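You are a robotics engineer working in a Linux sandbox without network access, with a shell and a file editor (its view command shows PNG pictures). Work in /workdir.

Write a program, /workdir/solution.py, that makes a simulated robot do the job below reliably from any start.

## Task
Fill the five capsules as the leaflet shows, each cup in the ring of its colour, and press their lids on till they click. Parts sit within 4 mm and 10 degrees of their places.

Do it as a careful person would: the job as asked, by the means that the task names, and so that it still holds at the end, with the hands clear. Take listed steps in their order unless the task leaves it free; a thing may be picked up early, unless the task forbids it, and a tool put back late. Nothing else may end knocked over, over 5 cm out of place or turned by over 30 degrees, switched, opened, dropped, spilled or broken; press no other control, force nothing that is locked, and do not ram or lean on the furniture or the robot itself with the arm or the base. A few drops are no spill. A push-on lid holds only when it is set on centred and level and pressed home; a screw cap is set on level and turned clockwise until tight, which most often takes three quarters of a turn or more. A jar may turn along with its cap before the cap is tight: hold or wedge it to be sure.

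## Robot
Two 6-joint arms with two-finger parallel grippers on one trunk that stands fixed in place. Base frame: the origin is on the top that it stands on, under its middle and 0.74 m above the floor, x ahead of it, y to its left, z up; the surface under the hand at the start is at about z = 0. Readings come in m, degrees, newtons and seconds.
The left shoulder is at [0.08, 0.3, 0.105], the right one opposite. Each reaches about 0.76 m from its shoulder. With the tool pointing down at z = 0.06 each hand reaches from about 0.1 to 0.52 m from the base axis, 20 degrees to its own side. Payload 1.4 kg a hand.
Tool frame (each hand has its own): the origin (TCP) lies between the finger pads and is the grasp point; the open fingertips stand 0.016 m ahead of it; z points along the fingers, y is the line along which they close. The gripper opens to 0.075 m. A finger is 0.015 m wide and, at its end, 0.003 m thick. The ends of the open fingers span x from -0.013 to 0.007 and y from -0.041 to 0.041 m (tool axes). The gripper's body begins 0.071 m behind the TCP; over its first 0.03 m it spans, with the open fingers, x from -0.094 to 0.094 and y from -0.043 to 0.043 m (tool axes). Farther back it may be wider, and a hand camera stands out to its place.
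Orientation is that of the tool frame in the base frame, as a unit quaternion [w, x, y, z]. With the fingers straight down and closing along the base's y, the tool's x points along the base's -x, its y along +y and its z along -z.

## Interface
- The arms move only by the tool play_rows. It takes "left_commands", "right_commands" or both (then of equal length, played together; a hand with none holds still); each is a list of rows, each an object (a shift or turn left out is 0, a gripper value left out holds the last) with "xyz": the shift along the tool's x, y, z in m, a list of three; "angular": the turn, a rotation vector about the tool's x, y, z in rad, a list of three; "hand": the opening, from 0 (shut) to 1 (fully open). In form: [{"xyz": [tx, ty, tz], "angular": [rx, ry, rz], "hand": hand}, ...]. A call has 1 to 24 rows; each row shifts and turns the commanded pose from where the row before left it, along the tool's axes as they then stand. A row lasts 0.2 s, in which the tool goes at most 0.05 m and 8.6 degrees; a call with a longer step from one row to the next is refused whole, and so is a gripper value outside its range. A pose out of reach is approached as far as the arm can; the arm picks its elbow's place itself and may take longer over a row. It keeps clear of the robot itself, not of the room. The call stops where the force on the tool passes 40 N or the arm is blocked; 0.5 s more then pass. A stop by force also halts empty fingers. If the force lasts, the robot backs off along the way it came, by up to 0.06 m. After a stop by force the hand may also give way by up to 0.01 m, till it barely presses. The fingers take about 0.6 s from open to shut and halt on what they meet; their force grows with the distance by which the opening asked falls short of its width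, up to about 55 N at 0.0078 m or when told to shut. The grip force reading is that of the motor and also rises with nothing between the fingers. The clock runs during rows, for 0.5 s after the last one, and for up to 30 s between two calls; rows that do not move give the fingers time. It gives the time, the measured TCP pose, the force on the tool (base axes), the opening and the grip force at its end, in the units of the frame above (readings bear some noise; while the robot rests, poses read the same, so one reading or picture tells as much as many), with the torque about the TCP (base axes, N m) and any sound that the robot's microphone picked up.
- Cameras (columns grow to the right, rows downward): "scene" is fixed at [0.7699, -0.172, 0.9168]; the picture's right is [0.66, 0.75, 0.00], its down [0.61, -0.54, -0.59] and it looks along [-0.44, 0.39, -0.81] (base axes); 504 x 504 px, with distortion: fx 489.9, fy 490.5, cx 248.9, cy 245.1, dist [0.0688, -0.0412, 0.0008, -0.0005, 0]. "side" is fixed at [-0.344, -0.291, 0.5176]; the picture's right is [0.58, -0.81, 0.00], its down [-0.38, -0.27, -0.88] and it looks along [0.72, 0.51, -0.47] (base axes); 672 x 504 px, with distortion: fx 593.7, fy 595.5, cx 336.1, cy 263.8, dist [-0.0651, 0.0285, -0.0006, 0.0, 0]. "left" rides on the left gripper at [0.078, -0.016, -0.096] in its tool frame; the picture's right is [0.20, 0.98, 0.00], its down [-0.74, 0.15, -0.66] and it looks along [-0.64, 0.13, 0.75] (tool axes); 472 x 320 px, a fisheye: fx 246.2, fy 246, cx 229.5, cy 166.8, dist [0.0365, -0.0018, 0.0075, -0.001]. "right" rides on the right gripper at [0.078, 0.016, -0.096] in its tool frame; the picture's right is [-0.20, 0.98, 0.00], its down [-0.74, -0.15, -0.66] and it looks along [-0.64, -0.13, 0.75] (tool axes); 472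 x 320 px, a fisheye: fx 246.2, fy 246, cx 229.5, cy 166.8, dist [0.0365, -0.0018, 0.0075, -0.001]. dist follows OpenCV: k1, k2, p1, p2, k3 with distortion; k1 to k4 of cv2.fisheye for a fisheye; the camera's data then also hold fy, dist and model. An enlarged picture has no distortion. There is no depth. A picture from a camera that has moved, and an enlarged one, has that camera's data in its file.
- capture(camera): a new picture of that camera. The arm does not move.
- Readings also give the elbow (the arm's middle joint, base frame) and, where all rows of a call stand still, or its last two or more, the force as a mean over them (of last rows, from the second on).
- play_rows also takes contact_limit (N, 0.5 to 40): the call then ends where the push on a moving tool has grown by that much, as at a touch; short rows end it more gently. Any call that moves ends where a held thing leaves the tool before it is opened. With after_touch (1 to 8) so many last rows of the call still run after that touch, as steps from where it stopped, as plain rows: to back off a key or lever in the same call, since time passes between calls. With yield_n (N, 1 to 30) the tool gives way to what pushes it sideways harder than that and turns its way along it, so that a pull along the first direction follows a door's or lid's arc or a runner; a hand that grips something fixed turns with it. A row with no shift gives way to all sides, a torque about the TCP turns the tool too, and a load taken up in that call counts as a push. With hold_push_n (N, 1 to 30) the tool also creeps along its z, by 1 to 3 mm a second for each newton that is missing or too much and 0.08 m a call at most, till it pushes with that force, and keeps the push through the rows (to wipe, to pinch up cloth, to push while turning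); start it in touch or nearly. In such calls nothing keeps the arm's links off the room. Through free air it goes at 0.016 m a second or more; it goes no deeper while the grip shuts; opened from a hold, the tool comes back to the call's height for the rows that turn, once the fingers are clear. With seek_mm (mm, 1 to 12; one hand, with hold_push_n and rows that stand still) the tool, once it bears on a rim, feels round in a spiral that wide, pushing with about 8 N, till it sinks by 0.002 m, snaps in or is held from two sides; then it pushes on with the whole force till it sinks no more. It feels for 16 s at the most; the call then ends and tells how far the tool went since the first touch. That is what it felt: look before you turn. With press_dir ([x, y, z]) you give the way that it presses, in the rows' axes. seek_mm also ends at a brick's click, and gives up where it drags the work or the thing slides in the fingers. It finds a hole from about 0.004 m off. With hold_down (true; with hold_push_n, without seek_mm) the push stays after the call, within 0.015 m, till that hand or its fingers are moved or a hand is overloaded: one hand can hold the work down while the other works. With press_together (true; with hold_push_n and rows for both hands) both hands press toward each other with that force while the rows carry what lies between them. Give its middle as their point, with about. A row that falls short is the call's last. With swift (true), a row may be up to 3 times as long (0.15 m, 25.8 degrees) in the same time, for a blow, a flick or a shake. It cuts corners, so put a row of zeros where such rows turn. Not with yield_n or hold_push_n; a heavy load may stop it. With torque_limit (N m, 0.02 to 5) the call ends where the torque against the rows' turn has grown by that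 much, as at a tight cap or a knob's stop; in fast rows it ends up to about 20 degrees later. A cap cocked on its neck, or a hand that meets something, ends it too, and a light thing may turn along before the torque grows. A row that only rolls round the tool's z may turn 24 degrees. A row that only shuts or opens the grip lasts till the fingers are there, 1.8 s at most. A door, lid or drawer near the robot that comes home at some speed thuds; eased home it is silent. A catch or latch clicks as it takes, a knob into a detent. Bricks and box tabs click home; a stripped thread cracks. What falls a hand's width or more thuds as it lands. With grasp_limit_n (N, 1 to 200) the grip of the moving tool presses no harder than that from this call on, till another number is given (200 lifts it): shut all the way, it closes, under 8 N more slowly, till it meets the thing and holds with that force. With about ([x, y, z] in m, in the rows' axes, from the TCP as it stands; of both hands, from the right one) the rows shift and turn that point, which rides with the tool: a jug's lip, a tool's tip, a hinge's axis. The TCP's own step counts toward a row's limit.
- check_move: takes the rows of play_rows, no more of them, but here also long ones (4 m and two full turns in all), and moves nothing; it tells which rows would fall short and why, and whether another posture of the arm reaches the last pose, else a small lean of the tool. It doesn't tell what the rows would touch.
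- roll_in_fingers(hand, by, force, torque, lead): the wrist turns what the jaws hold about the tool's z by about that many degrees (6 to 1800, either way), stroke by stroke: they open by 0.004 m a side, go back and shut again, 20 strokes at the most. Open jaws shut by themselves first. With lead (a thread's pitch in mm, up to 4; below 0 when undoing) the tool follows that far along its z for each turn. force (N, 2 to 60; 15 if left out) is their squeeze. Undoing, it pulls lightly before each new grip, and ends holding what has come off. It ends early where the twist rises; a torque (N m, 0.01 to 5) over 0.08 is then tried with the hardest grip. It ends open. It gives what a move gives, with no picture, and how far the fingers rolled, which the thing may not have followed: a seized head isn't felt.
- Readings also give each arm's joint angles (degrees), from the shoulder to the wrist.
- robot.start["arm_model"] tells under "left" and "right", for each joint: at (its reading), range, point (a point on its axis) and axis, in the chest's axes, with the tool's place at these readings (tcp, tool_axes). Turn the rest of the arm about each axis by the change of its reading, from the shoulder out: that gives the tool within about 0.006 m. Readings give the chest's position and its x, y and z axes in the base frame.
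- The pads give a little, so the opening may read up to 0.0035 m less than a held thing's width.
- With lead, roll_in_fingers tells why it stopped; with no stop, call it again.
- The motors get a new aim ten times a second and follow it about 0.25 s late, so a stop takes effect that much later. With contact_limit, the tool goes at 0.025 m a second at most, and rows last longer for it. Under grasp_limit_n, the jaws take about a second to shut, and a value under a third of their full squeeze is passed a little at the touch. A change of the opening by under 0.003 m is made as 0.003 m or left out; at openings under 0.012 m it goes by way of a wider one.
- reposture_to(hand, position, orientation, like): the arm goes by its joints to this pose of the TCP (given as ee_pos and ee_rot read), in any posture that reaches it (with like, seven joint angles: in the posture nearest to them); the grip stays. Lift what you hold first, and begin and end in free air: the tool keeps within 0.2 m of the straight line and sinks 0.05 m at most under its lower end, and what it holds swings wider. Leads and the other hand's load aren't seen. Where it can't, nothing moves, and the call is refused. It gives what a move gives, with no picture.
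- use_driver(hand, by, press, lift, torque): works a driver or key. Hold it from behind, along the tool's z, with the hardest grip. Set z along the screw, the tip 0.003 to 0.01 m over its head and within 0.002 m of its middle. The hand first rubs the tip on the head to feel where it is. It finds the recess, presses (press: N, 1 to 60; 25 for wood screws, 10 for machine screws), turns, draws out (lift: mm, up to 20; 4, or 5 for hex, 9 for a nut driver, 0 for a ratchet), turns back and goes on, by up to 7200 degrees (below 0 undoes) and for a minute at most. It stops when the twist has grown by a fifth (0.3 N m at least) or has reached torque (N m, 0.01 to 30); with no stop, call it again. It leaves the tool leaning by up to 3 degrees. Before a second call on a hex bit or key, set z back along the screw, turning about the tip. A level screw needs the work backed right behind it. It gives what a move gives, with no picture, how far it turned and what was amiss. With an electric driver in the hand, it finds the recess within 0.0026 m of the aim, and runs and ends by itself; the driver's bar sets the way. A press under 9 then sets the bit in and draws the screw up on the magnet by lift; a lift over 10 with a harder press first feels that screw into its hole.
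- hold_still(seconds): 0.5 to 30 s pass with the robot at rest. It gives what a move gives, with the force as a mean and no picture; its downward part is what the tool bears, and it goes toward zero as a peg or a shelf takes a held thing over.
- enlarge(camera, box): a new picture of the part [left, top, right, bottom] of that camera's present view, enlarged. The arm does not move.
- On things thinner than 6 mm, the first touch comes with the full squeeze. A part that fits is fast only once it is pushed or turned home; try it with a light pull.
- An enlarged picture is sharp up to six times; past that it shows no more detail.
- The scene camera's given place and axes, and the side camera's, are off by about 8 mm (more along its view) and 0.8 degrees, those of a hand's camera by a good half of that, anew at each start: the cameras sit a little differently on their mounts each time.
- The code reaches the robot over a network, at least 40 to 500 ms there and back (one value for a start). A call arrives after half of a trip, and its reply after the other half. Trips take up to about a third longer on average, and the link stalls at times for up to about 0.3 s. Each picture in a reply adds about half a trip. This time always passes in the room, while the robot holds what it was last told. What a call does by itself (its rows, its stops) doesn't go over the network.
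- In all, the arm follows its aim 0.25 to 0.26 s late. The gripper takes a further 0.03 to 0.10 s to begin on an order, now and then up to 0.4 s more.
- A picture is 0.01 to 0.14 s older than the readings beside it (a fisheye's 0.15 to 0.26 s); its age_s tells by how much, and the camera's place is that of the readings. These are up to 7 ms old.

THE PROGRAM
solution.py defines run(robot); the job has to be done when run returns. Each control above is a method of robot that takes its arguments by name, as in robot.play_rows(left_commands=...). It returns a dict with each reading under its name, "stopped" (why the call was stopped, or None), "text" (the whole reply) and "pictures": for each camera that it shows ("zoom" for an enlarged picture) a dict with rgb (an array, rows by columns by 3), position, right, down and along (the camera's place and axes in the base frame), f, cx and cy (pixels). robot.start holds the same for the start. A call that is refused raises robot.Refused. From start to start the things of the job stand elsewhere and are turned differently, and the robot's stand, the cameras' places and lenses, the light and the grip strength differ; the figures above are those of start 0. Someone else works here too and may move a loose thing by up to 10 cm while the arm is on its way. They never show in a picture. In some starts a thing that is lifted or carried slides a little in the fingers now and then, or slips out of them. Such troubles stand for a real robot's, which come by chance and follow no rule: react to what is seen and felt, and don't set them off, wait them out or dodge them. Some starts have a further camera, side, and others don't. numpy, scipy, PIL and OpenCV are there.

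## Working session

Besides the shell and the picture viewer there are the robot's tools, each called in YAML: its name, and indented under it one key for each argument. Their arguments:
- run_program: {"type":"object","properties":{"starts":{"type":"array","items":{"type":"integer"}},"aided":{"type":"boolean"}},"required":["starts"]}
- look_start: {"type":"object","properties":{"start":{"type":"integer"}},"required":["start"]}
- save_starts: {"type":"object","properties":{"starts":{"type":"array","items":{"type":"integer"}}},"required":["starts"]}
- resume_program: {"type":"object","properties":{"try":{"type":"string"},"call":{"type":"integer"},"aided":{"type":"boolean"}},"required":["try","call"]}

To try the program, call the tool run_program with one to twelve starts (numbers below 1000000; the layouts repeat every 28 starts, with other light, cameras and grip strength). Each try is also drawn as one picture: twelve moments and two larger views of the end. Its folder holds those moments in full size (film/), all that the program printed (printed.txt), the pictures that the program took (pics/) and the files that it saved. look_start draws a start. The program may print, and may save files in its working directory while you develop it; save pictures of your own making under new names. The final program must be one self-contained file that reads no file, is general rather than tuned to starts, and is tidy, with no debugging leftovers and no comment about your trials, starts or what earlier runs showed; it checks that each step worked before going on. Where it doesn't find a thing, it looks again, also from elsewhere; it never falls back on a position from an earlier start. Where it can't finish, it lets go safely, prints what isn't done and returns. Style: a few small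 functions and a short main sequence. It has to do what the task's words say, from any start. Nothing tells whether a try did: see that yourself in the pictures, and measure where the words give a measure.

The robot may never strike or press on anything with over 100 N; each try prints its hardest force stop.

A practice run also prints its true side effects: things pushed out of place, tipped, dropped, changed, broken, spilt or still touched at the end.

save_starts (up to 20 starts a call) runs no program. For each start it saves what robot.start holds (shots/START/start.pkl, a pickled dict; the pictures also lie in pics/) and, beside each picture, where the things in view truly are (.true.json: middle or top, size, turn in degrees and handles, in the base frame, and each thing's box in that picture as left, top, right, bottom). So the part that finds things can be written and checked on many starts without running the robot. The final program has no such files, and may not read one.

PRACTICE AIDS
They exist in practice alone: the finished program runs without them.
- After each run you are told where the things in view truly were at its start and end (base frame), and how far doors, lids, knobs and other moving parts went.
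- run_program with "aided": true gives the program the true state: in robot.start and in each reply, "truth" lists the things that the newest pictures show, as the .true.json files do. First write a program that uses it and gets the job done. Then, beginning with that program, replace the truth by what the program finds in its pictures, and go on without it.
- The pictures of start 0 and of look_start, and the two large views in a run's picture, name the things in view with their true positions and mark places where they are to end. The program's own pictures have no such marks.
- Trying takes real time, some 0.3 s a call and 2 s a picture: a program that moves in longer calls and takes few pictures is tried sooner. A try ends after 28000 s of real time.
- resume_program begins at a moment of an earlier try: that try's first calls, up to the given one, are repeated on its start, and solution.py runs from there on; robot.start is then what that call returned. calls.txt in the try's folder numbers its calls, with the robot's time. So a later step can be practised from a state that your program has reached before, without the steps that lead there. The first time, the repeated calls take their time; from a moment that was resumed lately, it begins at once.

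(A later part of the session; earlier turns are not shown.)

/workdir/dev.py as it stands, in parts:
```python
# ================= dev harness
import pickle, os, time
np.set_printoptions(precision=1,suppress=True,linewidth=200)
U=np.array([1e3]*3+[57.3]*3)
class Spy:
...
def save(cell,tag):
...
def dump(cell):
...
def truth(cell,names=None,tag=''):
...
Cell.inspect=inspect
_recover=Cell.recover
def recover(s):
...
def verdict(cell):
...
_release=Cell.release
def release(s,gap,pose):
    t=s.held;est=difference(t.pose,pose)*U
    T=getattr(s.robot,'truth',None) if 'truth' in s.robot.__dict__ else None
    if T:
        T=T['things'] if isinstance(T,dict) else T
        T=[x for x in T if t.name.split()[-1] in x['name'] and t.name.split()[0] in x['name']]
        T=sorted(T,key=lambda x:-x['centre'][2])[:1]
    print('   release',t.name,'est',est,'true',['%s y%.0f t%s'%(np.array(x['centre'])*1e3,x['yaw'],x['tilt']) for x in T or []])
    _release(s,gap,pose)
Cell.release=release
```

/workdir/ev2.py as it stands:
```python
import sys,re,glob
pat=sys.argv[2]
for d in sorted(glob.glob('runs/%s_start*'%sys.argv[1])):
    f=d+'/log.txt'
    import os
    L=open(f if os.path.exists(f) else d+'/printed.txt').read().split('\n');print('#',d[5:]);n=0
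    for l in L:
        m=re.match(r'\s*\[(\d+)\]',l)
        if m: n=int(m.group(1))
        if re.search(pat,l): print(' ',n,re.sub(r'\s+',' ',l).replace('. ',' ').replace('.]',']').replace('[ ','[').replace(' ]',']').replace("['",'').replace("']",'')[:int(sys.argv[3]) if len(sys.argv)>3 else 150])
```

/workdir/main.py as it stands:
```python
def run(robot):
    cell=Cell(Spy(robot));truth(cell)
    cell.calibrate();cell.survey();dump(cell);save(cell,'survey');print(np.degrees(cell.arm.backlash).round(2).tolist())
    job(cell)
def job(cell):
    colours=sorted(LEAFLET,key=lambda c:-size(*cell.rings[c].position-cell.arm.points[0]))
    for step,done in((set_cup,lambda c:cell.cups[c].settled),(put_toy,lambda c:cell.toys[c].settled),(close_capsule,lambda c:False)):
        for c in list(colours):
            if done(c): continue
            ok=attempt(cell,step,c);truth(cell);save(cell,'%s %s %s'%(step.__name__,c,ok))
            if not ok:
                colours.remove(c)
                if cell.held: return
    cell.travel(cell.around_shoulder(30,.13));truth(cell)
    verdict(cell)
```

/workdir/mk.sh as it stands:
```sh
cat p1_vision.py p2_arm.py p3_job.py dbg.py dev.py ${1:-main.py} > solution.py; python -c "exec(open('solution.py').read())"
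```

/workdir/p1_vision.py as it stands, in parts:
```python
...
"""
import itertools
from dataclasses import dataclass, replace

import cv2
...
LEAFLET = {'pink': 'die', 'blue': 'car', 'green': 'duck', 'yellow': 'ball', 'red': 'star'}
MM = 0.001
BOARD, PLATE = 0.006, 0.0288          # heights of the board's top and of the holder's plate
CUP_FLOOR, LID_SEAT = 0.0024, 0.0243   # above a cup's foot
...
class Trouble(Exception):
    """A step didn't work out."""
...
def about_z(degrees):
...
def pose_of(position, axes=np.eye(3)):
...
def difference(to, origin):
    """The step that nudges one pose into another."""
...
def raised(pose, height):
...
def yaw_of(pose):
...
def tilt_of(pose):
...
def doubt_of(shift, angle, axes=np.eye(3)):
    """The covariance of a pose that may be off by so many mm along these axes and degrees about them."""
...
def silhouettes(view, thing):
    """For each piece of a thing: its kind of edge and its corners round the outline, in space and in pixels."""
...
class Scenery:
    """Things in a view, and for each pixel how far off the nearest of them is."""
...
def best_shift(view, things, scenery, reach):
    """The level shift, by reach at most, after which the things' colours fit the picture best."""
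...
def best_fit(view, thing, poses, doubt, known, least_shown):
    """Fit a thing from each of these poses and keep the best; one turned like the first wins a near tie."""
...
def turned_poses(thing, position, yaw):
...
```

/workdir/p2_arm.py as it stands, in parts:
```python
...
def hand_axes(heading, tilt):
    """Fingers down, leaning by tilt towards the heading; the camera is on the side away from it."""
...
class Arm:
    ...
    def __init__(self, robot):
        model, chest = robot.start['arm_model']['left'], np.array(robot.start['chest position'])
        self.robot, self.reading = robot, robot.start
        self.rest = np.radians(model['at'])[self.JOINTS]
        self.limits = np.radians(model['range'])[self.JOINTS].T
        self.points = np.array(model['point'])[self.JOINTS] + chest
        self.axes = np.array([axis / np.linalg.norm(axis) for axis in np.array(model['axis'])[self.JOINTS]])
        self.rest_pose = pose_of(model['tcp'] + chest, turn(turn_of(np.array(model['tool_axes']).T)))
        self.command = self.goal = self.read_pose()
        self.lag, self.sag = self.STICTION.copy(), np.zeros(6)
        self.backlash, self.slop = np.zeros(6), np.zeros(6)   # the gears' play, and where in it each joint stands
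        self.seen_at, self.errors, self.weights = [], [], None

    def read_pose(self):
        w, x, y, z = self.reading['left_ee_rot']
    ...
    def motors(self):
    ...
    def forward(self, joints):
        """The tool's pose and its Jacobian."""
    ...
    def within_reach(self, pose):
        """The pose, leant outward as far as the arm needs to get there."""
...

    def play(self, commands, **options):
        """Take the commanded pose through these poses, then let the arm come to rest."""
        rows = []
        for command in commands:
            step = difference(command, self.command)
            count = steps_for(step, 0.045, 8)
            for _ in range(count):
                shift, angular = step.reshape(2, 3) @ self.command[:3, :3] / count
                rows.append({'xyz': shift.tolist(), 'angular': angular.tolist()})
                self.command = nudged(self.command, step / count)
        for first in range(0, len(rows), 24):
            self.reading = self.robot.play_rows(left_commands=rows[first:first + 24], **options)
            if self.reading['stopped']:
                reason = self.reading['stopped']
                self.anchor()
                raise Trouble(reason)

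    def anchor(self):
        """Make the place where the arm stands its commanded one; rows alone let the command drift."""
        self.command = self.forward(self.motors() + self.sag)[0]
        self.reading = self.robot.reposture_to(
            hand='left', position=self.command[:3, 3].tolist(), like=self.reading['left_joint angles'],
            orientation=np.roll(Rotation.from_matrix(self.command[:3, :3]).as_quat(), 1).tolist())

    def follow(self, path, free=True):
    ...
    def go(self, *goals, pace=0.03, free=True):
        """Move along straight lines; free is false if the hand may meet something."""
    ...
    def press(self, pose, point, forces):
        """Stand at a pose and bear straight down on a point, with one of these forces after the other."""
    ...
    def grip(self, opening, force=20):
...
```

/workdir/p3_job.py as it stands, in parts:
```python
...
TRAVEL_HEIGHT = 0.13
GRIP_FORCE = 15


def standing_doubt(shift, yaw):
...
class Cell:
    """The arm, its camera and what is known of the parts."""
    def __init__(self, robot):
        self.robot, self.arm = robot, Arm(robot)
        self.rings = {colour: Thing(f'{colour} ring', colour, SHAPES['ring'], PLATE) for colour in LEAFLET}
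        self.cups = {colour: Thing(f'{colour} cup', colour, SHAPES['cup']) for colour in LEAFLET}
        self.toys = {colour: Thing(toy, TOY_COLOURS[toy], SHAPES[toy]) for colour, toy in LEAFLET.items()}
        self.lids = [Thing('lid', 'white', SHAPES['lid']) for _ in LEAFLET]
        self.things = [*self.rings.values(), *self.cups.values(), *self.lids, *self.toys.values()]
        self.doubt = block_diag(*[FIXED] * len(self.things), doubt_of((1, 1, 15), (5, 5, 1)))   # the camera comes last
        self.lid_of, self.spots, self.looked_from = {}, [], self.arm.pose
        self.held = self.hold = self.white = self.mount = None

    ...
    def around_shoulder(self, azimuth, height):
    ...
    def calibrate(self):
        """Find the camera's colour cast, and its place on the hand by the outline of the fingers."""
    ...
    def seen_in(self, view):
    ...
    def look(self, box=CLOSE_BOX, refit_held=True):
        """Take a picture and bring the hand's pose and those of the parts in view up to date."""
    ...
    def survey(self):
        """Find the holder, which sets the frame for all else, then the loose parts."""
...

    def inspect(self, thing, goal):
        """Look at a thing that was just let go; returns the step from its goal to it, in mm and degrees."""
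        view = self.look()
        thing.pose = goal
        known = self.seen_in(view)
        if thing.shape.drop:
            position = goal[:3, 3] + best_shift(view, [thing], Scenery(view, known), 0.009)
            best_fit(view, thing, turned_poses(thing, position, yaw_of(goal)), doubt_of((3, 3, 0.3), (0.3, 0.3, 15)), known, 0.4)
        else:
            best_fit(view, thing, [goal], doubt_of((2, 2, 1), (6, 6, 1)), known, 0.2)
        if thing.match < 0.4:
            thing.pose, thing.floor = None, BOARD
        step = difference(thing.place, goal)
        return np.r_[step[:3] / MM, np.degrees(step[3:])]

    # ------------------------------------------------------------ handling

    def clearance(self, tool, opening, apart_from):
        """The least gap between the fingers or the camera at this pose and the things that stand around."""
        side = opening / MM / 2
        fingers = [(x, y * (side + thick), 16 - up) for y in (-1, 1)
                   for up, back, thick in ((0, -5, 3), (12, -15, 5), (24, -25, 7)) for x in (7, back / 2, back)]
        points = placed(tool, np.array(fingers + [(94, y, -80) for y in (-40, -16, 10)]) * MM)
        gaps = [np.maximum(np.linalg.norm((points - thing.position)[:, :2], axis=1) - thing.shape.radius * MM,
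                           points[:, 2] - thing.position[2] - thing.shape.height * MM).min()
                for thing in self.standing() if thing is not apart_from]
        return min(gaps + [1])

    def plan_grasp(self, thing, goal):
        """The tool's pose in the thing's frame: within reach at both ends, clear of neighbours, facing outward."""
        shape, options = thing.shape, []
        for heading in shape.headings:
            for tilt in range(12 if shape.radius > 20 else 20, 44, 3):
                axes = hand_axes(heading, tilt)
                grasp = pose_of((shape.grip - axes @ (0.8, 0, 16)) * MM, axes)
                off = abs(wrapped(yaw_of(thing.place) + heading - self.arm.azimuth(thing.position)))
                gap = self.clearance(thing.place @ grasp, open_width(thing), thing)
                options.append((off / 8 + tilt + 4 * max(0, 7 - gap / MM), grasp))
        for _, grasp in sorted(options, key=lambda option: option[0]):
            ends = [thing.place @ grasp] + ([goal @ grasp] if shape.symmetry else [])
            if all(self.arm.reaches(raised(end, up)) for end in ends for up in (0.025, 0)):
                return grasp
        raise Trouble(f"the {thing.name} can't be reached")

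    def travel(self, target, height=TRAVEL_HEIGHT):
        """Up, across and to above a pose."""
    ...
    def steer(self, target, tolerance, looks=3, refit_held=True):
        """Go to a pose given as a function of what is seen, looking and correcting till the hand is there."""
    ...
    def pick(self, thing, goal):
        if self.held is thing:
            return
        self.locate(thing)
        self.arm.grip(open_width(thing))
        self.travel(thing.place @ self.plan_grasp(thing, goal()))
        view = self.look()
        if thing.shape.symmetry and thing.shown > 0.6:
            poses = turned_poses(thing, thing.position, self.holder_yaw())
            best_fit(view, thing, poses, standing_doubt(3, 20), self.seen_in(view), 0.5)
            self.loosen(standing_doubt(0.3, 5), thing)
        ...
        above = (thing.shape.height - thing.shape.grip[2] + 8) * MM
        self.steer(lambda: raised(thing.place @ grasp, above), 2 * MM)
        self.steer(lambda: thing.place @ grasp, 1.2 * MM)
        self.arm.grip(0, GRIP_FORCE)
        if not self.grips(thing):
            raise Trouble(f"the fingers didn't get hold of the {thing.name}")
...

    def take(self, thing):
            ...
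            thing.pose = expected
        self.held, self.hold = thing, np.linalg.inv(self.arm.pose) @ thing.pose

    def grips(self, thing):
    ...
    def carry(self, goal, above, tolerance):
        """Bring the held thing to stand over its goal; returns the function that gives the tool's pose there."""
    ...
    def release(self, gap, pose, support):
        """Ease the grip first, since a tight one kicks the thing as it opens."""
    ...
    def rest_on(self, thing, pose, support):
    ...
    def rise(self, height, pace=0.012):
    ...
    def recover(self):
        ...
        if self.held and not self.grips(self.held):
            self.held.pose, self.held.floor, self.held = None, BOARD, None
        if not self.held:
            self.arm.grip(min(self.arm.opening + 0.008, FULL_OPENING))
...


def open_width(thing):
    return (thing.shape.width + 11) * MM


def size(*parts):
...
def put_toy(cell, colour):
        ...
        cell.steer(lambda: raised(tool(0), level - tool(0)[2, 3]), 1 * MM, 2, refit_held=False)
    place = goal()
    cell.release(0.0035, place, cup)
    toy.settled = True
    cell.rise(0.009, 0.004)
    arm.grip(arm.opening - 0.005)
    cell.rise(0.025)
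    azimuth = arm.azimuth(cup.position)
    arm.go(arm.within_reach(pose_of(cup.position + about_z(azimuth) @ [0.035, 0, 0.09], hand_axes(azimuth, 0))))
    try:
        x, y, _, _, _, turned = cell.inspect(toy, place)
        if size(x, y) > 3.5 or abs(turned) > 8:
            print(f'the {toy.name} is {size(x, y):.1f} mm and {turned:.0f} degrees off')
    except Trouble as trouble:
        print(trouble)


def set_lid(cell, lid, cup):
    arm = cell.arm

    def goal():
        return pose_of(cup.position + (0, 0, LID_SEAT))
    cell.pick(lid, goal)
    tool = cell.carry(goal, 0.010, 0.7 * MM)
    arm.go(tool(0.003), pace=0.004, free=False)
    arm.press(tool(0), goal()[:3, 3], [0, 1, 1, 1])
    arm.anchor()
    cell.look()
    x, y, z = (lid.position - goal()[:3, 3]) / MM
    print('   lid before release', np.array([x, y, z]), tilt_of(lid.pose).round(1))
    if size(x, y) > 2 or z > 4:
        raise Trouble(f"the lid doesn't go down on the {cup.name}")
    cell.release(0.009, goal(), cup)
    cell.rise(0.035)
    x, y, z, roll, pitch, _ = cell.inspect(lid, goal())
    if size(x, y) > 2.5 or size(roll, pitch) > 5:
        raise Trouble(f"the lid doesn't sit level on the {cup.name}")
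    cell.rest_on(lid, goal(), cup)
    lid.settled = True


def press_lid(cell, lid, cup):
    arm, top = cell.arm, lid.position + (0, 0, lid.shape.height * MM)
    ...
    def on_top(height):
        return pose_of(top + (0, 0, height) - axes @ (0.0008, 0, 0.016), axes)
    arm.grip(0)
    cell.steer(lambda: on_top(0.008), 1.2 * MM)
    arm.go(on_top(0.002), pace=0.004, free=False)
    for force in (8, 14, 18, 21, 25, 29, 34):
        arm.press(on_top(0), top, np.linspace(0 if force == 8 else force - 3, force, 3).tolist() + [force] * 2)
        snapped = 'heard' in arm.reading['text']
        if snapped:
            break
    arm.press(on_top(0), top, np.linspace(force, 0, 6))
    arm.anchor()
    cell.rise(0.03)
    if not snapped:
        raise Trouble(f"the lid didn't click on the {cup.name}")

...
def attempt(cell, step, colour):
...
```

```bash
cd /workdir; python - <<'E'
def sub(f,a,b):
    s=open(f).read();assert s.count(a)==1,(f,a,s.count(a));open(f,'w').write(s.replace(a,b))
# ---- arm
sub('p2_arm.py',"""        self.command = self.forward(self.motors() + self.sag)[0]
        self.reading = self.robot.reposture_to(
            hand='left', position=self.command[:3, 3].tolist(), like=self.reading['left_joint angles'],
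            orientation=np.roll(Rotation.from_matrix(self.command[:3, :3]).as_quat(), 1).tolist())
""","""        here = self.forward(self.motors() + self.sag)[0]
        with suppress(self.robot.Refused):
            self.reading = self.robot.reposture_to(
                hand='left', position=here[:3, 3].tolist(), like=self.reading['left_joint angles'],
                orientation=np.roll(Rotation.from_matrix(here[:3, :3]).as_quat(), 1).tolist())
            self.command = here
""")
sub('p2_arm.py',"""            self.reading = self.robot.play_rows(left_commands=rows[first:first + 24], **options)
            if self.reading['stopped']:
                reason = self.reading['stopped']
                self.anchor()
""","""            self.reading = self.robot.play_rows(left_commands=rows[first:first + 24])
            self.clicks += 'snap' in self.reading['text']
            if self.reading['stopped']:
                reason, self.command = self.reading['stopped'], self.read_pose()
                self.anchor()
""")
sub('p2_arm.py',"def play(self, commands, **options):","def play(self, commands):")
sub('p2_arm.py',"""        self.seen_at, self.errors, self.weights = [], [], None
""","""        self.seen_at, self.errors, self.weights = [], [], None
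        self.clicks = 0
""")
sub('p1_vision.py',"import itertools\n","import itertools\nfrom contextlib import suppress\n")
# ---- job
s=open('p3_job.py').read()
a=s.index("    def inspect(self, thing, goal):");b=s.index("    # ------------------------------------------------------------ handling")
s=s[:a]+'''    def inspect(self, thing, goal):
        """Look at a cup or lid that was let go; returns the step from its goal to it, in mm and degrees."""
        view = self.look()
        thing.pose = goal
        best_fit(view, thing, [goal], doubt_of((2, 2, 1), (6, 6, 1)), self.seen_in(view), 0.2)
        if thing.match < 0.4:
            self.lose(thing)
        return difference(thing.place, goal) / STEP_UNITS

    def inspect_toy(self, toy, cup, goal):
        """The same for a toy, which has to show in the mouth of its cup."""
        azimuth = self.arm.azimuth(cup.position)
        above = pose_of(cup.position + about_z(azimuth) @ [0.035, 0, 0.09], hand_axes(azimuth, 0))
        self.arm.go(self.arm.within_reach(above))
        view = self.look()
        mouth = cv2.fillConvexPoly(np.zeros_like(view.hand), np.int32(silhouettes(view, cup)[-1][2]), 1)
        if (mouth * view.masks[toy.colour] * (view.hand > 1)).sum() < 0.03 * mouth.sum():
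            self.lose(toy)
        top, known = replace(toy, shape=toy.shape.top(), pose=toy.place), self.seen_in(view)
        position = top.position + best_shift(view, [top], Scenery(view, known), 0.009)
        best_fit(view, top, turned_poses(top, position, yaw_of(goal)), doubt_of((3, 3, 0.3), (0.3, 0.3, 15)), known, 0.3)
        return difference(top.pose, goal) / STEP_UNITS if top.match > 0.3 else np.full(6, np.inf)

    def lose(self, thing):
        thing.pose, thing.floor, thing.settled = None, BOARD, False

'''+s[b:]
s=s.replace("GRIP_FORCE = 15\n","GRIP_FORCE = 15\nSTEP_UNITS = np.repeat([MM, np.radians(1)], 3)\n")
s=s.replace("""                options.append((off / 8 + tilt + 4 * max(0, 7 - gap / MM), grasp))
""","""                options += [(off / 8 + tilt + 4 * max(0, 7 - gap / MM), grasp)] if gap > -2 * MM else []
""")
s=s.replace("""        self.steer(lambda: raised(thing.place @ grasp, above), 2 * MM)
""","""        self.steer(lambda: raised(thing.place @ grasp, above), 2 * MM)
        if thing.shown > 0.6 and thing.match < 0.25:
            raise Trouble(f"the {thing.name} can't be made out")
""")
s=s.replace("""        self.held, self.hold = thing, np.linalg.inv(self.arm.pose) @ thing.pose
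""","""        self.held, self.hold, self.origin = thing, np.linalg.inv(self.arm.pose) @ thing.pose, thing.pose
""")
s=s.replace("self.held = self.hold = self.white = self.mount = None","self.held = self.hold = self.origin = self.white = self.mount = None")
s=s.replace("self.lid_of, self.spots, self.looked_from = {}, [], self.arm.pose","self.lid_of, self.spots, self.faults, self.looked_from = {}, [], [], self.arm.pose")
s=s.replace("""            self.held.pose, self.held.floor, self.held = None, BOARD, None
""","""            self.lose(self.held)
            self.held = None
""")
s=s.replace('''

def open_width(thing):''','''
    def put_back(self):
        """Set the held thing down where it was taken."""
        pose = self.origin @ np.linalg.inv(self.hold)
        self.travel(pose)
        self.steer(lambda: raised(pose, 0.015), 2 * MM)
        self.arm.go(raised(pose, 0.001), pace=0.004, free=False)
        self.release(0.009, self.origin, None)
        self.rise(0.035)


def open_width(thing):''')
a=s.index("    place = goal()\n    cell.release(0.0035");b=s.index("def press_lid")
s=s[:a]+'''    place = goal()
    cell.release(0.0035, place, cup)
    toy.settled = True
    cell.rise(0.009, 0.004)
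    cell.rise(0.025)
    x, y, _, _, _, turned = cell.inspect_toy(toy, cup, place)
    if size(x, y) > 4 or abs(turned) > 10 and toy.shape.symmetry:
        cell.faults.append(f"the {toy.name} is in its cup, but doesn't sit in the middle or is turned")


def set_lid(cell, lid, cup):
    arm = cell.arm

    def goal():
        return pose_of(cup.position + (0, 0, LID_SEAT))
    cell.pick(lid, goal)
    tool = cell.carry(goal, 0.010, 0.7 * MM)
    arm.go(tool(0.003), pace=0.004, free=False)
    arm.press(tool(0), goal()[:3, 3], [0, 1, 1, 1])
    arm.anchor()
    ray = lid.position - cell.look().pose[:3, 3]
    off = lid.position - goal()[:3, 3]
    DEBUG('lid before release', off * 1e3, 'tilt %.1f perp %.1f' % (tilt_of(lid.pose), size(*np.cross(off, ray)) / size(*ray) * 1e3))
    if size(*off[:2]) > 2 * MM or off[2] > 3.7 * MM:
        raise Trouble(f"the lid doesn't go down on the {cup.name}")
    cell.release(0.009, goal(), cup)
    cell.rise(0.035)
    check_lid(cell, lid, cup)


def check_lid(cell, lid, cup):
    seat, lid.settled = pose_of(cup.position + (0, 0, LID_SEAT)), False
    x, y, _, roll, pitch, _ = cell.inspect(lid, seat)
    if size(x, y) > 2.5 or size(roll, pitch) > 6:
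        raise Trouble(f"the lid doesn't sit level on the {cup.name}")
    cell.rest_on(lid, seat, cup)
    lid.settled = True


'''+s[b:]
s=s.replace("""    arm.grip(0)
    cell.steer(lambda: on_top(0.008), 1.2 * MM)
    arm.go(on_top(0.002), pace=0.004, free=False)
""","""    arm.grip(0)
    cell.steer(lambda: on_top(0.008), 1.2 * MM)
    clicks = arm.clicks
    arm.go(on_top(0.002), pace=0.004, free=False)
""")
s=s.replace("""        snapped = 'heard' in arm.reading['text']
        if snapped:
            break
""","""        if arm.clicks > clicks:
            break
""")
s=s.replace("""    if not snapped:
        raise""","""    if arm.clicks == clicks:
        check_lid(cell, lid, cup)
        raise""")
open('p3_job.py','w').write(s)
# ---- dev harness
s=open('dev.py').read()
s=s.replace("import pickle, os, time\n","""import pickle, os, time, builtins
def print(*a,**k):
    if LOGTO:
        with open(LOGTO,'a') as o: builtins.print(*a,file=o,**k)
    else: builtins.print(*a,**k)
LOGTO=None
def DEBUG(*a): print('  ',*a)
""")
s=s.replace("def release(s,gap,pose):","def release(s,gap,pose,support):").replace("_release(s,gap,pose)","_release(s,gap,pose,support)")
s=s.replace("_recover=Cell.recover","""_inspect_toy=Cell.inspect_toy
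def inspect_toy(s,t,c,goal):
    r=_inspect_toy(s,t,c,goal);print('   inspect',t.name,r,'m%.2f s%.2f'%(1,1));return r
Cell.inspect_toy=inspect_toy
_recover=Cell.recover""")
open('dev.py','w').write(s)
open('main.py','w').write('''def run(robot):
    global LOGTO;LOGTO='log.txt'
    cell=Cell(Spy(robot));truth(cell)
    cell.calibrate();cell.survey();dump(cell);save(cell,'survey');print(np.degrees(cell.arm.backlash).round(2).tolist())
    job(cell)
def job(cell):
    colours=sorted(LEAFLET,key=lambda c:-size(*cell.rings[c].position-cell.arm.points[0]))
    for step,done in((set_cup,lambda c:cell.cups[c].settled),(put_toy,lambda c:cell.toys[c].settled),(close_capsule,lambda c:False)):
        for c in list(colours):
            if done(c): continue
            ok=attempt(cell,step,c);truth(cell);save(cell,'%s %s %s'%(step.__name__,c,ok))
            if not ok:
                colours.remove(c);cell.faults.append('%s %s failed'%(step.__name__,c))
                if cell.held: cell.put_back()
    cell.travel(cell.around_shoulder(30,.13));truth(cell)
    verdict(cell);builtins.print('clicks',cell.arm.clicks,cell.faults)
''')
E
sh mk.sh; python -c "import solution"; grep -n "heard" runs/029_start17/printed.txt | head -3; grep -rhoE "heard[^']*" runs/02*/printed.txt | sort | uniq -c
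```

```text
230:  [394] TEXT ['heard: snap']
255:  [441] TEXT ['heard: snap']
279:  [489] TEXT ['heard: snap']
     46 heard: snap
```

run_program:
  starts: [3,10,20,23,24,6]
  aided: true

```text
start 3: the program ran to its end; ended at 1323 s after 902 calls; force stops 0; side effects: none; picture: runs/030_start3/film.png
truly, at the start (base frame, m): capsule holder middle [0.368, 0.141, 0.024], turned -135.0 degrees; green capsule cup middle [0.54, 0.367, 0.021], turned -135.0 degrees; toy duck middle [0.549, 0.269, 0.017], turned -135.0 degrees; pink capsule cup middle [0.637, 0.357, 0.021], turned -135.0 degrees; toy die middle [0.284, 0.004, 0.015], turned -135.0 degrees; blue capsule cup middle [0.583, 0.411, 0.021], turned -135.0 degrees; toy car middle [0.506, 0.226, 0.014], turned -135.0 degrees; red capsule cup middle [0.452, 0.279, 0.021], turned -135.0 degrees; star eraser middle [0.241, -0.041, 0.014], turned -135.0 degrees; yellow capsule cup middle [0.496, 0.323, 0.021], turned -135.0 degrees; bouncy ball middle [0.593, 0.313, 0.017], turned -135.0 degrees; clear capsule lid middle [0.152, -0.128, 0.019], turned -135.0 degrees; clear capsule lid middle [0.23, 0.057, 0.019], turned -135.0 degrees; clear capsule lid middle [0.186, 0.013, 0.019], turned -135.0 degrees; clear capsule lid middle [0.142, -0.03, 0.019], turned -135.0 degrees; clear capsule lid middle [0.098, -0.074, 0.019], turned -135.0 degrees
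truly, at the end (base frame, m): capsule holder middle [0.367, 0.143, 0.024], turned -135.0 degrees; green capsule cup middle [0.437, 0.169, 0.043], turned -165.0 degrees; toy duck middle [0.436, 0.169, 0.042], turned -136.0 degrees; pink capsule cup middle [0.388, 0.121, 0.043], turned -167.0 degrees; toy die middle [0.388, 0.121, 0.04], turned -135.0 degrees; blue capsule cup middle [0.341, 0.072, 0.043], turned 176.0 degrees; toy car middle [0.341, 0.074, 0.039], turned -131.0 degrees; red capsule cup middle [0.369, 0.188, 0.043], turned -158.0 degrees; star eraser middle [0.37, 0.19, 0.039], turned -132.0 degrees; yellow capsule cup middle [0.32, 0.14, 0.043], turned -168.0 degrees; bouncy ball middle [0.321, 0.141, 0.042], turned -168.0 degrees; clear capsule lid middle [0.369, 0.188, 0.065], turned -77.0 degrees; clear capsule lid middle [0.32, 0.14, 0.065], turned -113.0 degrees; clear capsule lid middle [0.341, 0.073, 0.066], turned -107.0 degrees; clear capsule lid middle [0.044, -0.056, 0.016], turned -151.0 degrees; clear capsule lid middle [0.437, 0.169, 0.065], turned -65.0 degrees
clicks 3 ['close_capsule pink failed', 'close_capsule blue failed']

start 10: the program ran to its end; ended at 1049 s after 608 calls; force stops 0; side effects: none; picture: runs/030_start10/film.png
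truly, at the start (base frame, m): capsule holder middle [0.368, 0.141, 0.024], turned -135.0 degrees; green capsule cup middle [0.54, 0.367, 0.021], turned -135.0 degrees; toy duck middle [0.549, 0.269, 0.017], turned -135.0 degrees; pink capsule cup middle [0.637, 0.357, 0.021], turned -135.0 degrees; toy die middle [0.284, 0.004, 0.015], turned -135.0 degrees; blue capsule cup middle [0.583, 0.411, 0.021], turned -135.0 degrees; toy car middle [0.506, 0.226, 0.014], turned -135.0 degrees; red capsule cup middle [0.452, 0.279, 0.021], turned -135.0 degrees; star eraser middle [0.241, -0.041, 0.014], turned -135.0 degrees; yellow capsule cup middle [0.496, 0.323, 0.021], turned -135.0 degrees; bouncy ball middle [0.593, 0.313, 0.017], turned -135.0 degrees; clear capsule lid middle [0.152, -0.128, 0.019], turned -135.0 degrees; clear capsule lid middle [0.23, 0.057, 0.019], turned -135.0 degrees; clear capsule lid middle [0.186, 0.013, 0.019], turned -135.0 degrees; clear capsule lid middle [0.142, -0.03, 0.019], turned -135.0 degrees; clear capsule lid middle [0.098, -0.074, 0.019], turned -135.0 degrees
truly, at the end (base frame, m): capsule holder middle [0.367, 0.142, 0.024], turned -135.0 degrees; green capsule cup middle [0.436, 0.168, 0.043], turned -165.0 degrees; toy duck middle [0.434, 0.168, 0.042], turned -137.0 degrees; pink capsule cup middle [0.389, 0.12, 0.043], turned -170.0 degrees; toy die middle [0.387, 0.121, 0.04], turned -134.0 degrees; blue capsule cup middle [0.341, 0.072, 0.043], turned 180.0 degrees; toy car middle [0.344, 0.074, 0.039], turned -137.0 degrees; red capsule cup middle [0.369, 0.187, 0.043], turned -158.0 degrees; star eraser middle [0.367, 0.188, 0.039], turned -129.0 degrees; yellow capsule cup middle [0.321, 0.14, 0.043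], turned -162.0 degrees; bouncy ball middle [0.32, 0.141, 0.042], turned -170.0 degrees; clear capsule lid middle [0.389, 0.12, 0.065], turned -92.0 degrees; clear capsule lid middle [0.321, 0.14, 0.065], turned -111.0 degrees; clear capsule lid middle [0.369, 0.187, 0.065], turned -70.0 degrees; clear capsule lid middle [0.341, 0.072, 0.065], turned -109.0 degrees; clear capsule lid middle [0.436, 0.168, 0.066], turned -68.0 degrees
clicks 5 []

start 20: the program ran to its end; ended at 890 s after 615 calls; force stops 0; side effects: none; picture: runs/030_start20/film.png
truly, at the start (base frame, m): capsule holder middle [0.368, 0.141, 0.024], turned -135.0 degrees; green capsule cup middle [0.54, 0.367, 0.021], turned -135.0 degrees; toy duck middle [0.549, 0.269, 0.017], turned -135.0 degrees; pink capsule cup middle [0.637, 0.357, 0.021], turned -135.0 degrees; toy die middle [0.284, 0.004, 0.015], turned -135.0 degrees; blue capsule cup middle [0.583, 0.411, 0.021], turned -135.0 degrees; toy car middle [0.506, 0.226, 0.014], turned -135.0 degrees; red capsule cup middle [0.452, 0.279, 0.021], turned -135.0 degrees; star eraser middle [0.241, -0.041, 0.014], turned -135.0 degrees; yellow capsule cup middle [0.496, 0.323, 0.021], turned -135.0 degrees; bouncy ball middle [0.593, 0.313, 0.017], turned -135.0 degrees; clear capsule lid middle [0.152, -0.128, 0.019], turned -135.0 degrees; clear capsule lid middle [0.23, 0.057, 0.019], turned -135.0 degrees; clear capsule lid middle [0.186, 0.013, 0.019], turned -135.0 degrees; clear capsule lid middle [0.142, -0.03, 0.019], turned -135.0 degrees; clear capsule lid middle [0.098, -0.074, 0.019], turned -135.0 degrees
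truly, at the end (base frame, m): capsule holder middle [0.367, 0.142, 0.024], turned -135.0 degrees; green capsule cup middle [0.438, 0.167, 0.043], turned -157.0 degrees; toy duck middle [0.434, 0.167, 0.042], turned -139.0 degrees; pink capsule cup middle [0.389, 0.119, 0.043], turned -174.0 degrees; toy die middle [0.389, 0.12, 0.04], turned -134.0 degrees; blue capsule cup middle [0.341, 0.071, 0.043], turned 178.0 degrees; toy car middle [0.341, 0.07, 0.039], turned -136.0 degrees; red capsule cup middle [0.37, 0.188, 0.043], turned -161.0 degrees; star eraser middle [0.369, 0.189, 0.039], turned -139.0 degrees; yellow capsule cup middle [0.321, 0.139, 0.043], turned -168.0 degrees; bouncy ball middle [0.32, 0.138, 0.042], turned -168.0 degrees; clear capsule lid middle [0.389, 0.119, 0.065], turned -86.0 degrees; clear capsule lid middle [0.321, 0.139, 0.065], turned -106.0 degrees; clear capsule lid middle [0.37, 0.188, 0.065], turned -64.0 degrees; clear capsule lid middle [0.341, 0.071, 0.065], turned -84.0 degrees; clear capsule lid middle [0.438, 0.167, 0.065], turned -65.0 degrees
clicks 5 []

start 23: the program ran to its end; ended at 825 s after 585 calls; force stops 0; side effects: none; picture: runs/030_start23/film.png
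truly, at the start (base frame, m): capsule holder middle [0.368, 0.141, 0.024], turned -135.0 degrees; green capsule cup middle [0.54, 0.367, 0.021], turned -135.0 degrees; toy duck middle [0.549, 0.269, 0.017], turned -135.0 degrees; pink capsule cup middle [0.637, 0.357, 0.021], turned -135.0 degrees; toy die middle [0.284, 0.004, 0.015], turned -135.0 degrees; blue capsule cup middle [0.583, 0.411, 0.021], turned -135.0 degrees; toy car middle [0.506, 0.226, 0.014], turned -135.0 degrees; red capsule cup middle [0.452, 0.279, 0.021], turned -135.0 degrees; star eraser middle [0.241, -0.041, 0.014], turned -135.0 degrees; yellow capsule cup middle [0.496, 0.323, 0.021], turned -135.0 degrees; bouncy ball middle [0.593, 0.313, 0.017], turned -135.0 degrees; clear capsule lid middle [0.152, -0.128, 0.019], turned -135.0 degrees; clear capsule lid middle [0.23, 0.057, 0.019], turned -135.0 degrees; clear capsule lid middle [0.186, 0.013, 0.019], turned -135.0 degrees; clear capsule lid middle [0.142, -0.03, 0.019], turned -135.0 degrees; clear capsule lid middle [0.098, -0.074, 0.019], turned -135.0 degrees
truly, at the end (base frame, m): capsule holder middle [0.367, 0.142, 0.024], turned -135.0 degrees; green capsule cup middle [0.437, 0.168, 0.043], turned -154.0 degrees; toy duck middle [0.435, 0.169, 0.042], turned -137.0 degrees; pink capsule cup middle [0.388, 0.12, 0.043], turned -165.0 degrees; toy die middle [0.389, 0.12, 0.04], turned -134.0 degrees; blue capsule cup middle [0.341, 0.072, 0.043], turned 165.0 degrees; toy car middle [0.34, 0.073, 0.039], turned -139.0 degrees; red capsule cup middle [0.369, 0.188, 0.043], turned -167.0 degrees; star eraser middle [0.37, 0.187, 0.039], turned -133.0 degrees; yellow capsule cup middle [0.321, 0.139, 0.043],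 turned -173.0 degrees; bouncy ball middle [0.321, 0.139, 0.042], turned -169.0 degrees; clear capsule lid middle [0.388, 0.12, 0.065], turned -91.0 degrees; clear capsule lid middle [0.321, 0.139, 0.065], turned -116.0 degrees; clear capsule lid middle [0.369, 0.188, 0.065], turned -67.0 degrees; clear capsule lid middle [0.341, 0.072, 0.065], turned -85.0 degrees; clear capsule lid middle [0.437, 0.168, 0.065], turned -65.0 degrees
clicks 5 []

start 24: the program ran to its end; ended at 1507 s after 841 calls; force stops 0; side effects: none; picture: runs/030_start24/film.png
truly, at the start (base frame, m): capsule holder middle [0.368, 0.141, 0.024], turned -135.0 degrees; green capsule cup middle [0.54, 0.367, 0.021], turned -135.0 degrees; toy duck middle [0.549, 0.269, 0.017], turned -135.0 degrees; pink capsule cup middle [0.637, 0.357, 0.021], turned -135.0 degrees; toy die middle [0.284, 0.004, 0.015], turned -135.0 degrees; blue capsule cup middle [0.583, 0.411, 0.021], turned -135.0 degrees; toy car middle [0.506, 0.226, 0.014], turned -135.0 degrees; red capsule cup middle [0.452, 0.279, 0.021], turned -135.0 degrees; star eraser middle [0.241, -0.041, 0.014], turned -135.0 degrees; yellow capsule cup middle [0.496, 0.323, 0.021], turned -135.0 degrees; bouncy ball middle [0.593, 0.313, 0.017], turned -135.0 degrees; clear capsule lid middle [0.152, -0.128, 0.019], turned -135.0 degrees; clear capsule lid middle [0.23, 0.057, 0.019], turned -135.0 degrees; clear capsule lid middle [0.186, 0.013, 0.019], turned -135.0 degrees; clear capsule lid middle [0.142, -0.03, 0.019], turned -135.0 degrees; clear capsule lid middle [0.098, -0.074, 0.019], turned -135.0 degrees
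truly, at the end (base frame, m): capsule holder middle [0.389, 0.155, 0.024], turned -131.0 degrees; green capsule cup middle [0.457, 0.185, 0.043], turned -152.0 degrees; toy duck middle [0.457, 0.184, 0.042], turned -132.0 degrees; pink capsule cup middle [0.412, 0.133, 0.043], turned -161.0 degrees; toy die middle [0.413, 0.132, 0.04], turned -132.0 degrees; blue capsule cup middle [0.368, 0.084, 0.043], turned 175.0 degrees; toy car middle [0.367, 0.084, 0.039], turned -128.0 degrees; red capsule cup middle [0.388, 0.201, 0.043], turned -158.0 degrees; star eraser middle [0.389, 0.2, 0.039], turned -132.0 degrees; yellow capsule cup middle [0.343, 0.15, 0.043], turned -166.0 degrees; bouncy ball middle [0.344, 0.151, 0.042], turned -159.0 degrees; clear capsule lid middle [0.412, 0.133, 0.065], turned -92.0 degrees; clear capsule lid middle [0.343, 0.15, 0.065], turned -31.0 degrees; clear capsule lid middle [0.388, 0.201, 0.065], turned -109.0 degrees; clear capsule lid middle [0.368, 0.084, 0.065], turned -105.0 degrees; clear capsule lid middle [0.457, 0.185, 0.065], turned -61.0 degrees
clicks 5 []

start 6: the program ran to its end; ended at 908 s after 577 calls; force stops 0; side effects: none; picture: runs/030_start6/film.png
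truly, at the start (base frame, m): capsule holder middle [0.368, 0.141, 0.024], turned -135.0 degrees; green capsule cup middle [0.54, 0.367, 0.021], turned -135.0 degrees; toy duck middle [0.549, 0.269, 0.017], turned -135.0 degrees; pink capsule cup middle [0.637, 0.357, 0.021], turned -135.0 degrees; toy die middle [0.284, 0.004, 0.015], turned -135.0 degrees; blue capsule cup middle [0.583, 0.411, 0.021], turned -135.0 degrees; toy car middle [0.506, 0.226, 0.014], turned -135.0 degrees; red capsule cup middle [0.452, 0.279, 0.021], turned -135.0 degrees; star eraser middle [0.241, -0.041, 0.014], turned -135.0 degrees; yellow capsule cup middle [0.496, 0.323, 0.021], turned -135.0 degrees; bouncy ball middle [0.593, 0.313, 0.017], turned -135.0 degrees; clear capsule lid middle [0.152, -0.128, 0.019], turned -135.0 degrees; clear capsule lid middle [0.23, 0.057, 0.019], turned -135.0 degrees; clear capsule lid middle [0.186, 0.013, 0.019], turned -135.0 degrees; clear capsule lid middle [0.142, -0.03, 0.019], turned -135.0 degrees; clear capsule lid middle [0.098, -0.074, 0.019], turned -135.0 degrees
truly, at the end (base frame, m): capsule holder middle [0.367, 0.142, 0.024], turned -135.0 degrees; green capsule cup middle [0.437, 0.168, 0.043], turned -165.0 degrees; toy duck middle [0.436, 0.169, 0.042], turned -143.0 degrees; pink capsule cup middle [0.389, 0.12, 0.043], turned -166.0 degrees; toy die middle [0.386, 0.123, 0.04], turned -133.0 degrees; blue capsule cup middle [0.341, 0.072, 0.043], turned 165.0 degrees; toy car middle [0.341, 0.071, 0.039], turned -137.0 degrees; red capsule cup middle [0.369, 0.187, 0.043], turned -162.0 degrees; star eraser middle [0.367, 0.187, 0.039], turned -137.0 degrees; yellow capsule cup middle [0.321, 0.139, 0.043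], turned -175.0 degrees; bouncy ball middle [0.32, 0.139, 0.042], turned -170.0 degrees; clear capsule lid middle [0.389, 0.12, 0.065], turned -89.0 degrees; clear capsule lid middle [0.321, 0.139, 0.065], turned -111.0 degrees; clear capsule lid middle [0.369, 0.187, 0.065], turned -70.0 degrees; clear capsule lid middle [0.341, 0.072, 0.065], turned -88.0 degrees; clear capsule lid middle [0.437, 0.168, 0.065], turned -69.0 degrees
clicks 5 []
```

```bash
cd /workdir; ls runs/030_start3 | grep -v "^L\|^look\|^state"; python ev2.py 030 "^(set_cup|put_toy|close_caps)|lid before|inspect lid" 110; python ev4.py 030 | cut -c1-150
```

```text
calls.txt
film
film.png
log.pkl
log.txt
pics
printed.txt
solution.py
# 030_start10
  396  lid before release [-0.4 0.3 0.7] tilt 0.1 perp 0.4
  402  inspect lid [0.1 -0.1 0.5 -0.9 -2.5 -0] m1.00 s1.00
  449  lid before release [0.3 0.5 0.5] tilt 0.1 perp 0.6
  455  inspect lid [0 0 0.4 -1 -1.5 0] m0.97 s1.00
  472 close_capsule blue: a part has moved
  507  lid before release [0.2 -0.3 0.6] tilt 0.2 perp 0.7
  513  inspect lid [0.3 -0.3 0.4 -0.9 -1 -0] m0.99 s1.00
  545  lid before release [-0.9 -0.6 0.4] tilt 0.2 perp 0.8
  551  inspect lid [-0.1 -0.2 0.5 -0.5 -2.1 0] m0.99 s0.96
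  587  lid before release [-1.5 -0.2 0.2] tilt 0.2 perp 1.0
  593  inspect lid [-0.5 -0.1 0.6 -0.5 -1.7 0] m0.95 s1.00
# 030_start20
  308 put_toy red: stopped in row 7 (left hand): the held thing left the tool; the commanded pose is now the measure
  399  lid before release [-0.4 0 1] tilt 0.1 perp 0.5
  405  inspect lid [0.2 -0.1 0.3 -0.7 -1.9 -0] m0.96 s1.00
  469  lid before release [-0.4 -0.2 0.8] tilt 0.3 perp 0.5
  475  inspect lid [0.1 -0.2 0.5 -0.8 -1.7 0] m0.97 s1.00
  510  lid before release [-0.6 -0.5 0.9] tilt 0.2 perp 0.9
  516  inspect lid [-0 -0.2 0.4 -0.8 -1.4 -0] m0.99 s1.00
  554  lid before release [-0.3 0.1 0.9] tilt 0.0 perp 0.4
  560  inspect lid [0.2 -0.1 0.6 -0.8 -2.8 -0] m0.97 s1.00
  594  lid before release [-0.7 -0.3 0.8] tilt 0.2 perp 0.6
  600  inspect lid [-0.2 0.1 0.7 -0.5 -1.8 0] m0.96 s1.00
# 030_start23
  396  lid before release [-1.1 0.3 2.2] tilt 0.4 perp 0.9
  402  inspect lid [0.1 -0 0.6 -0.5 -2 0] m0.99 s1.00
  438  lid before release [0.2 0.4 0.9] tilt 0.2 perp 0.8
  444  inspect lid [-0 0.1 0.6 -0.6 -1.5 -0] m0.99 s1.00
  477  lid before release [-0.4 0.9 1.4] tilt 0.2 perp 0.8
  483  inspect lid [-0.1 0 0.5 -0.8 -1.4 -0] m0.99 s1.00
  522  lid before release [-1.4 0.5 1.3] tilt 0.3 perp 0.3
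  528  inspect lid [-0.2 -0.1 0.7 -0.9 -2.9 -0] m1.00 s1.00
  562  lid before release [-0.3 -0.1 0.9] tilt 0.1 perp 0.6
  568  inspect lid [-0.2 -0 0.8 -0.7 -2 0] m0.96 s0.97
# 030_start24
  415  lid before release [0.3 1.1 0.7] tilt 0.4 perp 1.3
  421  inspect lid [0.2 0.1 0.6 -1 -2.3 -0] m0.99 s1.00
  537  lid before release [-80.5 -93.4 -15.7] tilt 1.6 perp 124.1
  537 close_capsule pink: the lid doesn't go down on the pink cup
  572  lid before release [3.4 -0.2 7.2] tilt 0.4 perp 7.7
  572 close_capsule pink: the lid doesn't go down on the pink cup
  587  lid before release [0.1 0.6 5] tilt 0.3 perp 4.0
  587 close_capsule pink: the lid doesn't go down on the pink cup
  607  lid before release [-1.1 0.1 2.8] tilt 0.4 perp 1.8
  613  inspect lid [0.4 -0.2 0.7 -1.2 -2.1 0] m0.99 s1.00
  634 close_capsule blue: the lid isn't where it was
  682  lid before release [0.6 -0.3 1.1] tilt 0.7 perp 1.3
  688  inspect lid [0.2 0.1 0.8 -1.2 -1.8 -0] m0.96 s1.00
  736  lid before release [-0.3 0.8 0.9] tilt 0.2 perp 0.8
  742  inspect lid [0.4 0.2 0.8 -1.4 -2.5 -0] m0.99 s0.96
  789  lid before release [0.4 -0.6 3.9] tilt 0.5 perp 3.4
  789 close_capsule yellow: the lid doesn't go down on the yellow cup
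  818  lid before release [-0.9 -0.2 1.2] tilt 0.1 perp 0.7
  824  inspect lid [0.2 0.1 0.9 -1.1 -2 0] m0.96 s0.95
# 030_start3
  382  lid before release [-0.2 -0 0.4] tilt 0.4 perp 0.2
  388  inspect lid [0 -0.1 0.3 -0.5 -1.4 -0] m1.00 s1.00
  450 close_capsule pink: the lid has slipped out
  529 close_capsule pink: the lid can't be found
  590 close_capsule pink: the lid can't be found
  654 close_capsule pink: the lid can't be made out
  697  lid before release [0.1 0.8 0.5] tilt 0.5 perp 0.8
  703  inspect lid [0.4 0.2 0.4 -0.9 -0.9 -0] m1.00 s1.00
  721  inspect lid [0.1 0.3 0.3 -0.8 -0.7 0] m0.97 s0.91
  721 close_capsule blue: the lid didn't click on the blue cup
  742  inspect lid [0 0.2 0.2 -0.5 -0.9 0] m0.93 s0.93
  742 close_capsule blue: the lid didn't click on the blue cup
  762  inspect lid [-0.1 0.2 0.2 -0.5 -0.6 -0] m0.96 s0.91
  762 close_capsule blue: the lid didn't click on the blue cup
  784  inspect lid [-0.1 0.1 0.2 -0.4 -0.7 0] m0.97 s0.94
  784 close_capsule blue: the lid didn't click on the blue cup
  797 close_capsule red: the lid can't be made out
  830  lid before release [-0.5 0.9 -0.1] tilt 0.1 perp 0.9
  836  inspect lid [-0.1 0.1 0.5 -0.6 -2.2 0] m1.00 s0.96
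  879  lid before release [0.4 1.3 0.8] tilt 0.3 perp 1.4
  885  inspect lid [-0.1 0.1 0.6 -0.7 -1.7 0] m0.95 s1.00
# 030_start6
  382  lid before release [-0.1 0.6 0.9] tilt 0.1 perp 0.8
  388  inspect lid [0 0.1 0.5 -0.5 -1.5 -0] m0.99 s1.00
  429  lid before release [1.2 0.3 1.6] tilt 0.6 perp 2.0
  435  inspect lid [-0 -0 0.6 -0.8 -1.8 -0] m0.99 s1.00
  479  lid before release [0.4 0.3 0.7] tilt 0.2 perp 0.8
  485  inspect lid [-0.1 0.1 0.4 -0.8 -1.2 0] m0.99 s1.00
  517  lid before release [-0.5 0.1 0.8] tilt 0.0 perp 0.3
  523  inspect lid [-0 -0 0.7 -0.6 -2.8 -0] m0.96 s1.00
  556  lid before release [-1 -0.4 0.9] tilt 0.3 perp 0.8
  562  inspect lid [-0.2 -0.1 0.7 -0.6 -2.1 -0] m0.96 s1.00
030_start10
   471 lid at [ 151 -108   19] t0
030_start20
   308 STOP stopped in row 7 (left hand): the held thing left the tool; the commanded pose is now the measured one  at [0.2667, -0.0026, 0.1322]
   308 star eraser [240 -42  14]->[246 -54  14] y-135 t0 hand [266  -2 132]
030_start24
   490 lid at [236  63  19] t0
   490 lid at [205  26  19] t0
   491 lid at [240  67  19] t0
   491 lid at [210  30  19] t0
   492 lid at [166  10  19] t0
   493 lid at [253  70  19] t0
   493 lid at [234  25  19] t0
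   494 lid at [265  58  19] t0
   494 lid at [274  11  19] t0
   495 lid at [269  55  19] t0
   495 lid at [276   8  19] t0
   497 lid at [284   5  19] t0
030_start3
   457 lid at [137 -16  19] t0
   458 lid at [239  68  19] t0
   458 lid at [173  57  19] t0
   458 lid at [ 44 -56  16] t9
   471 lid at [269 -24  19] t0
```

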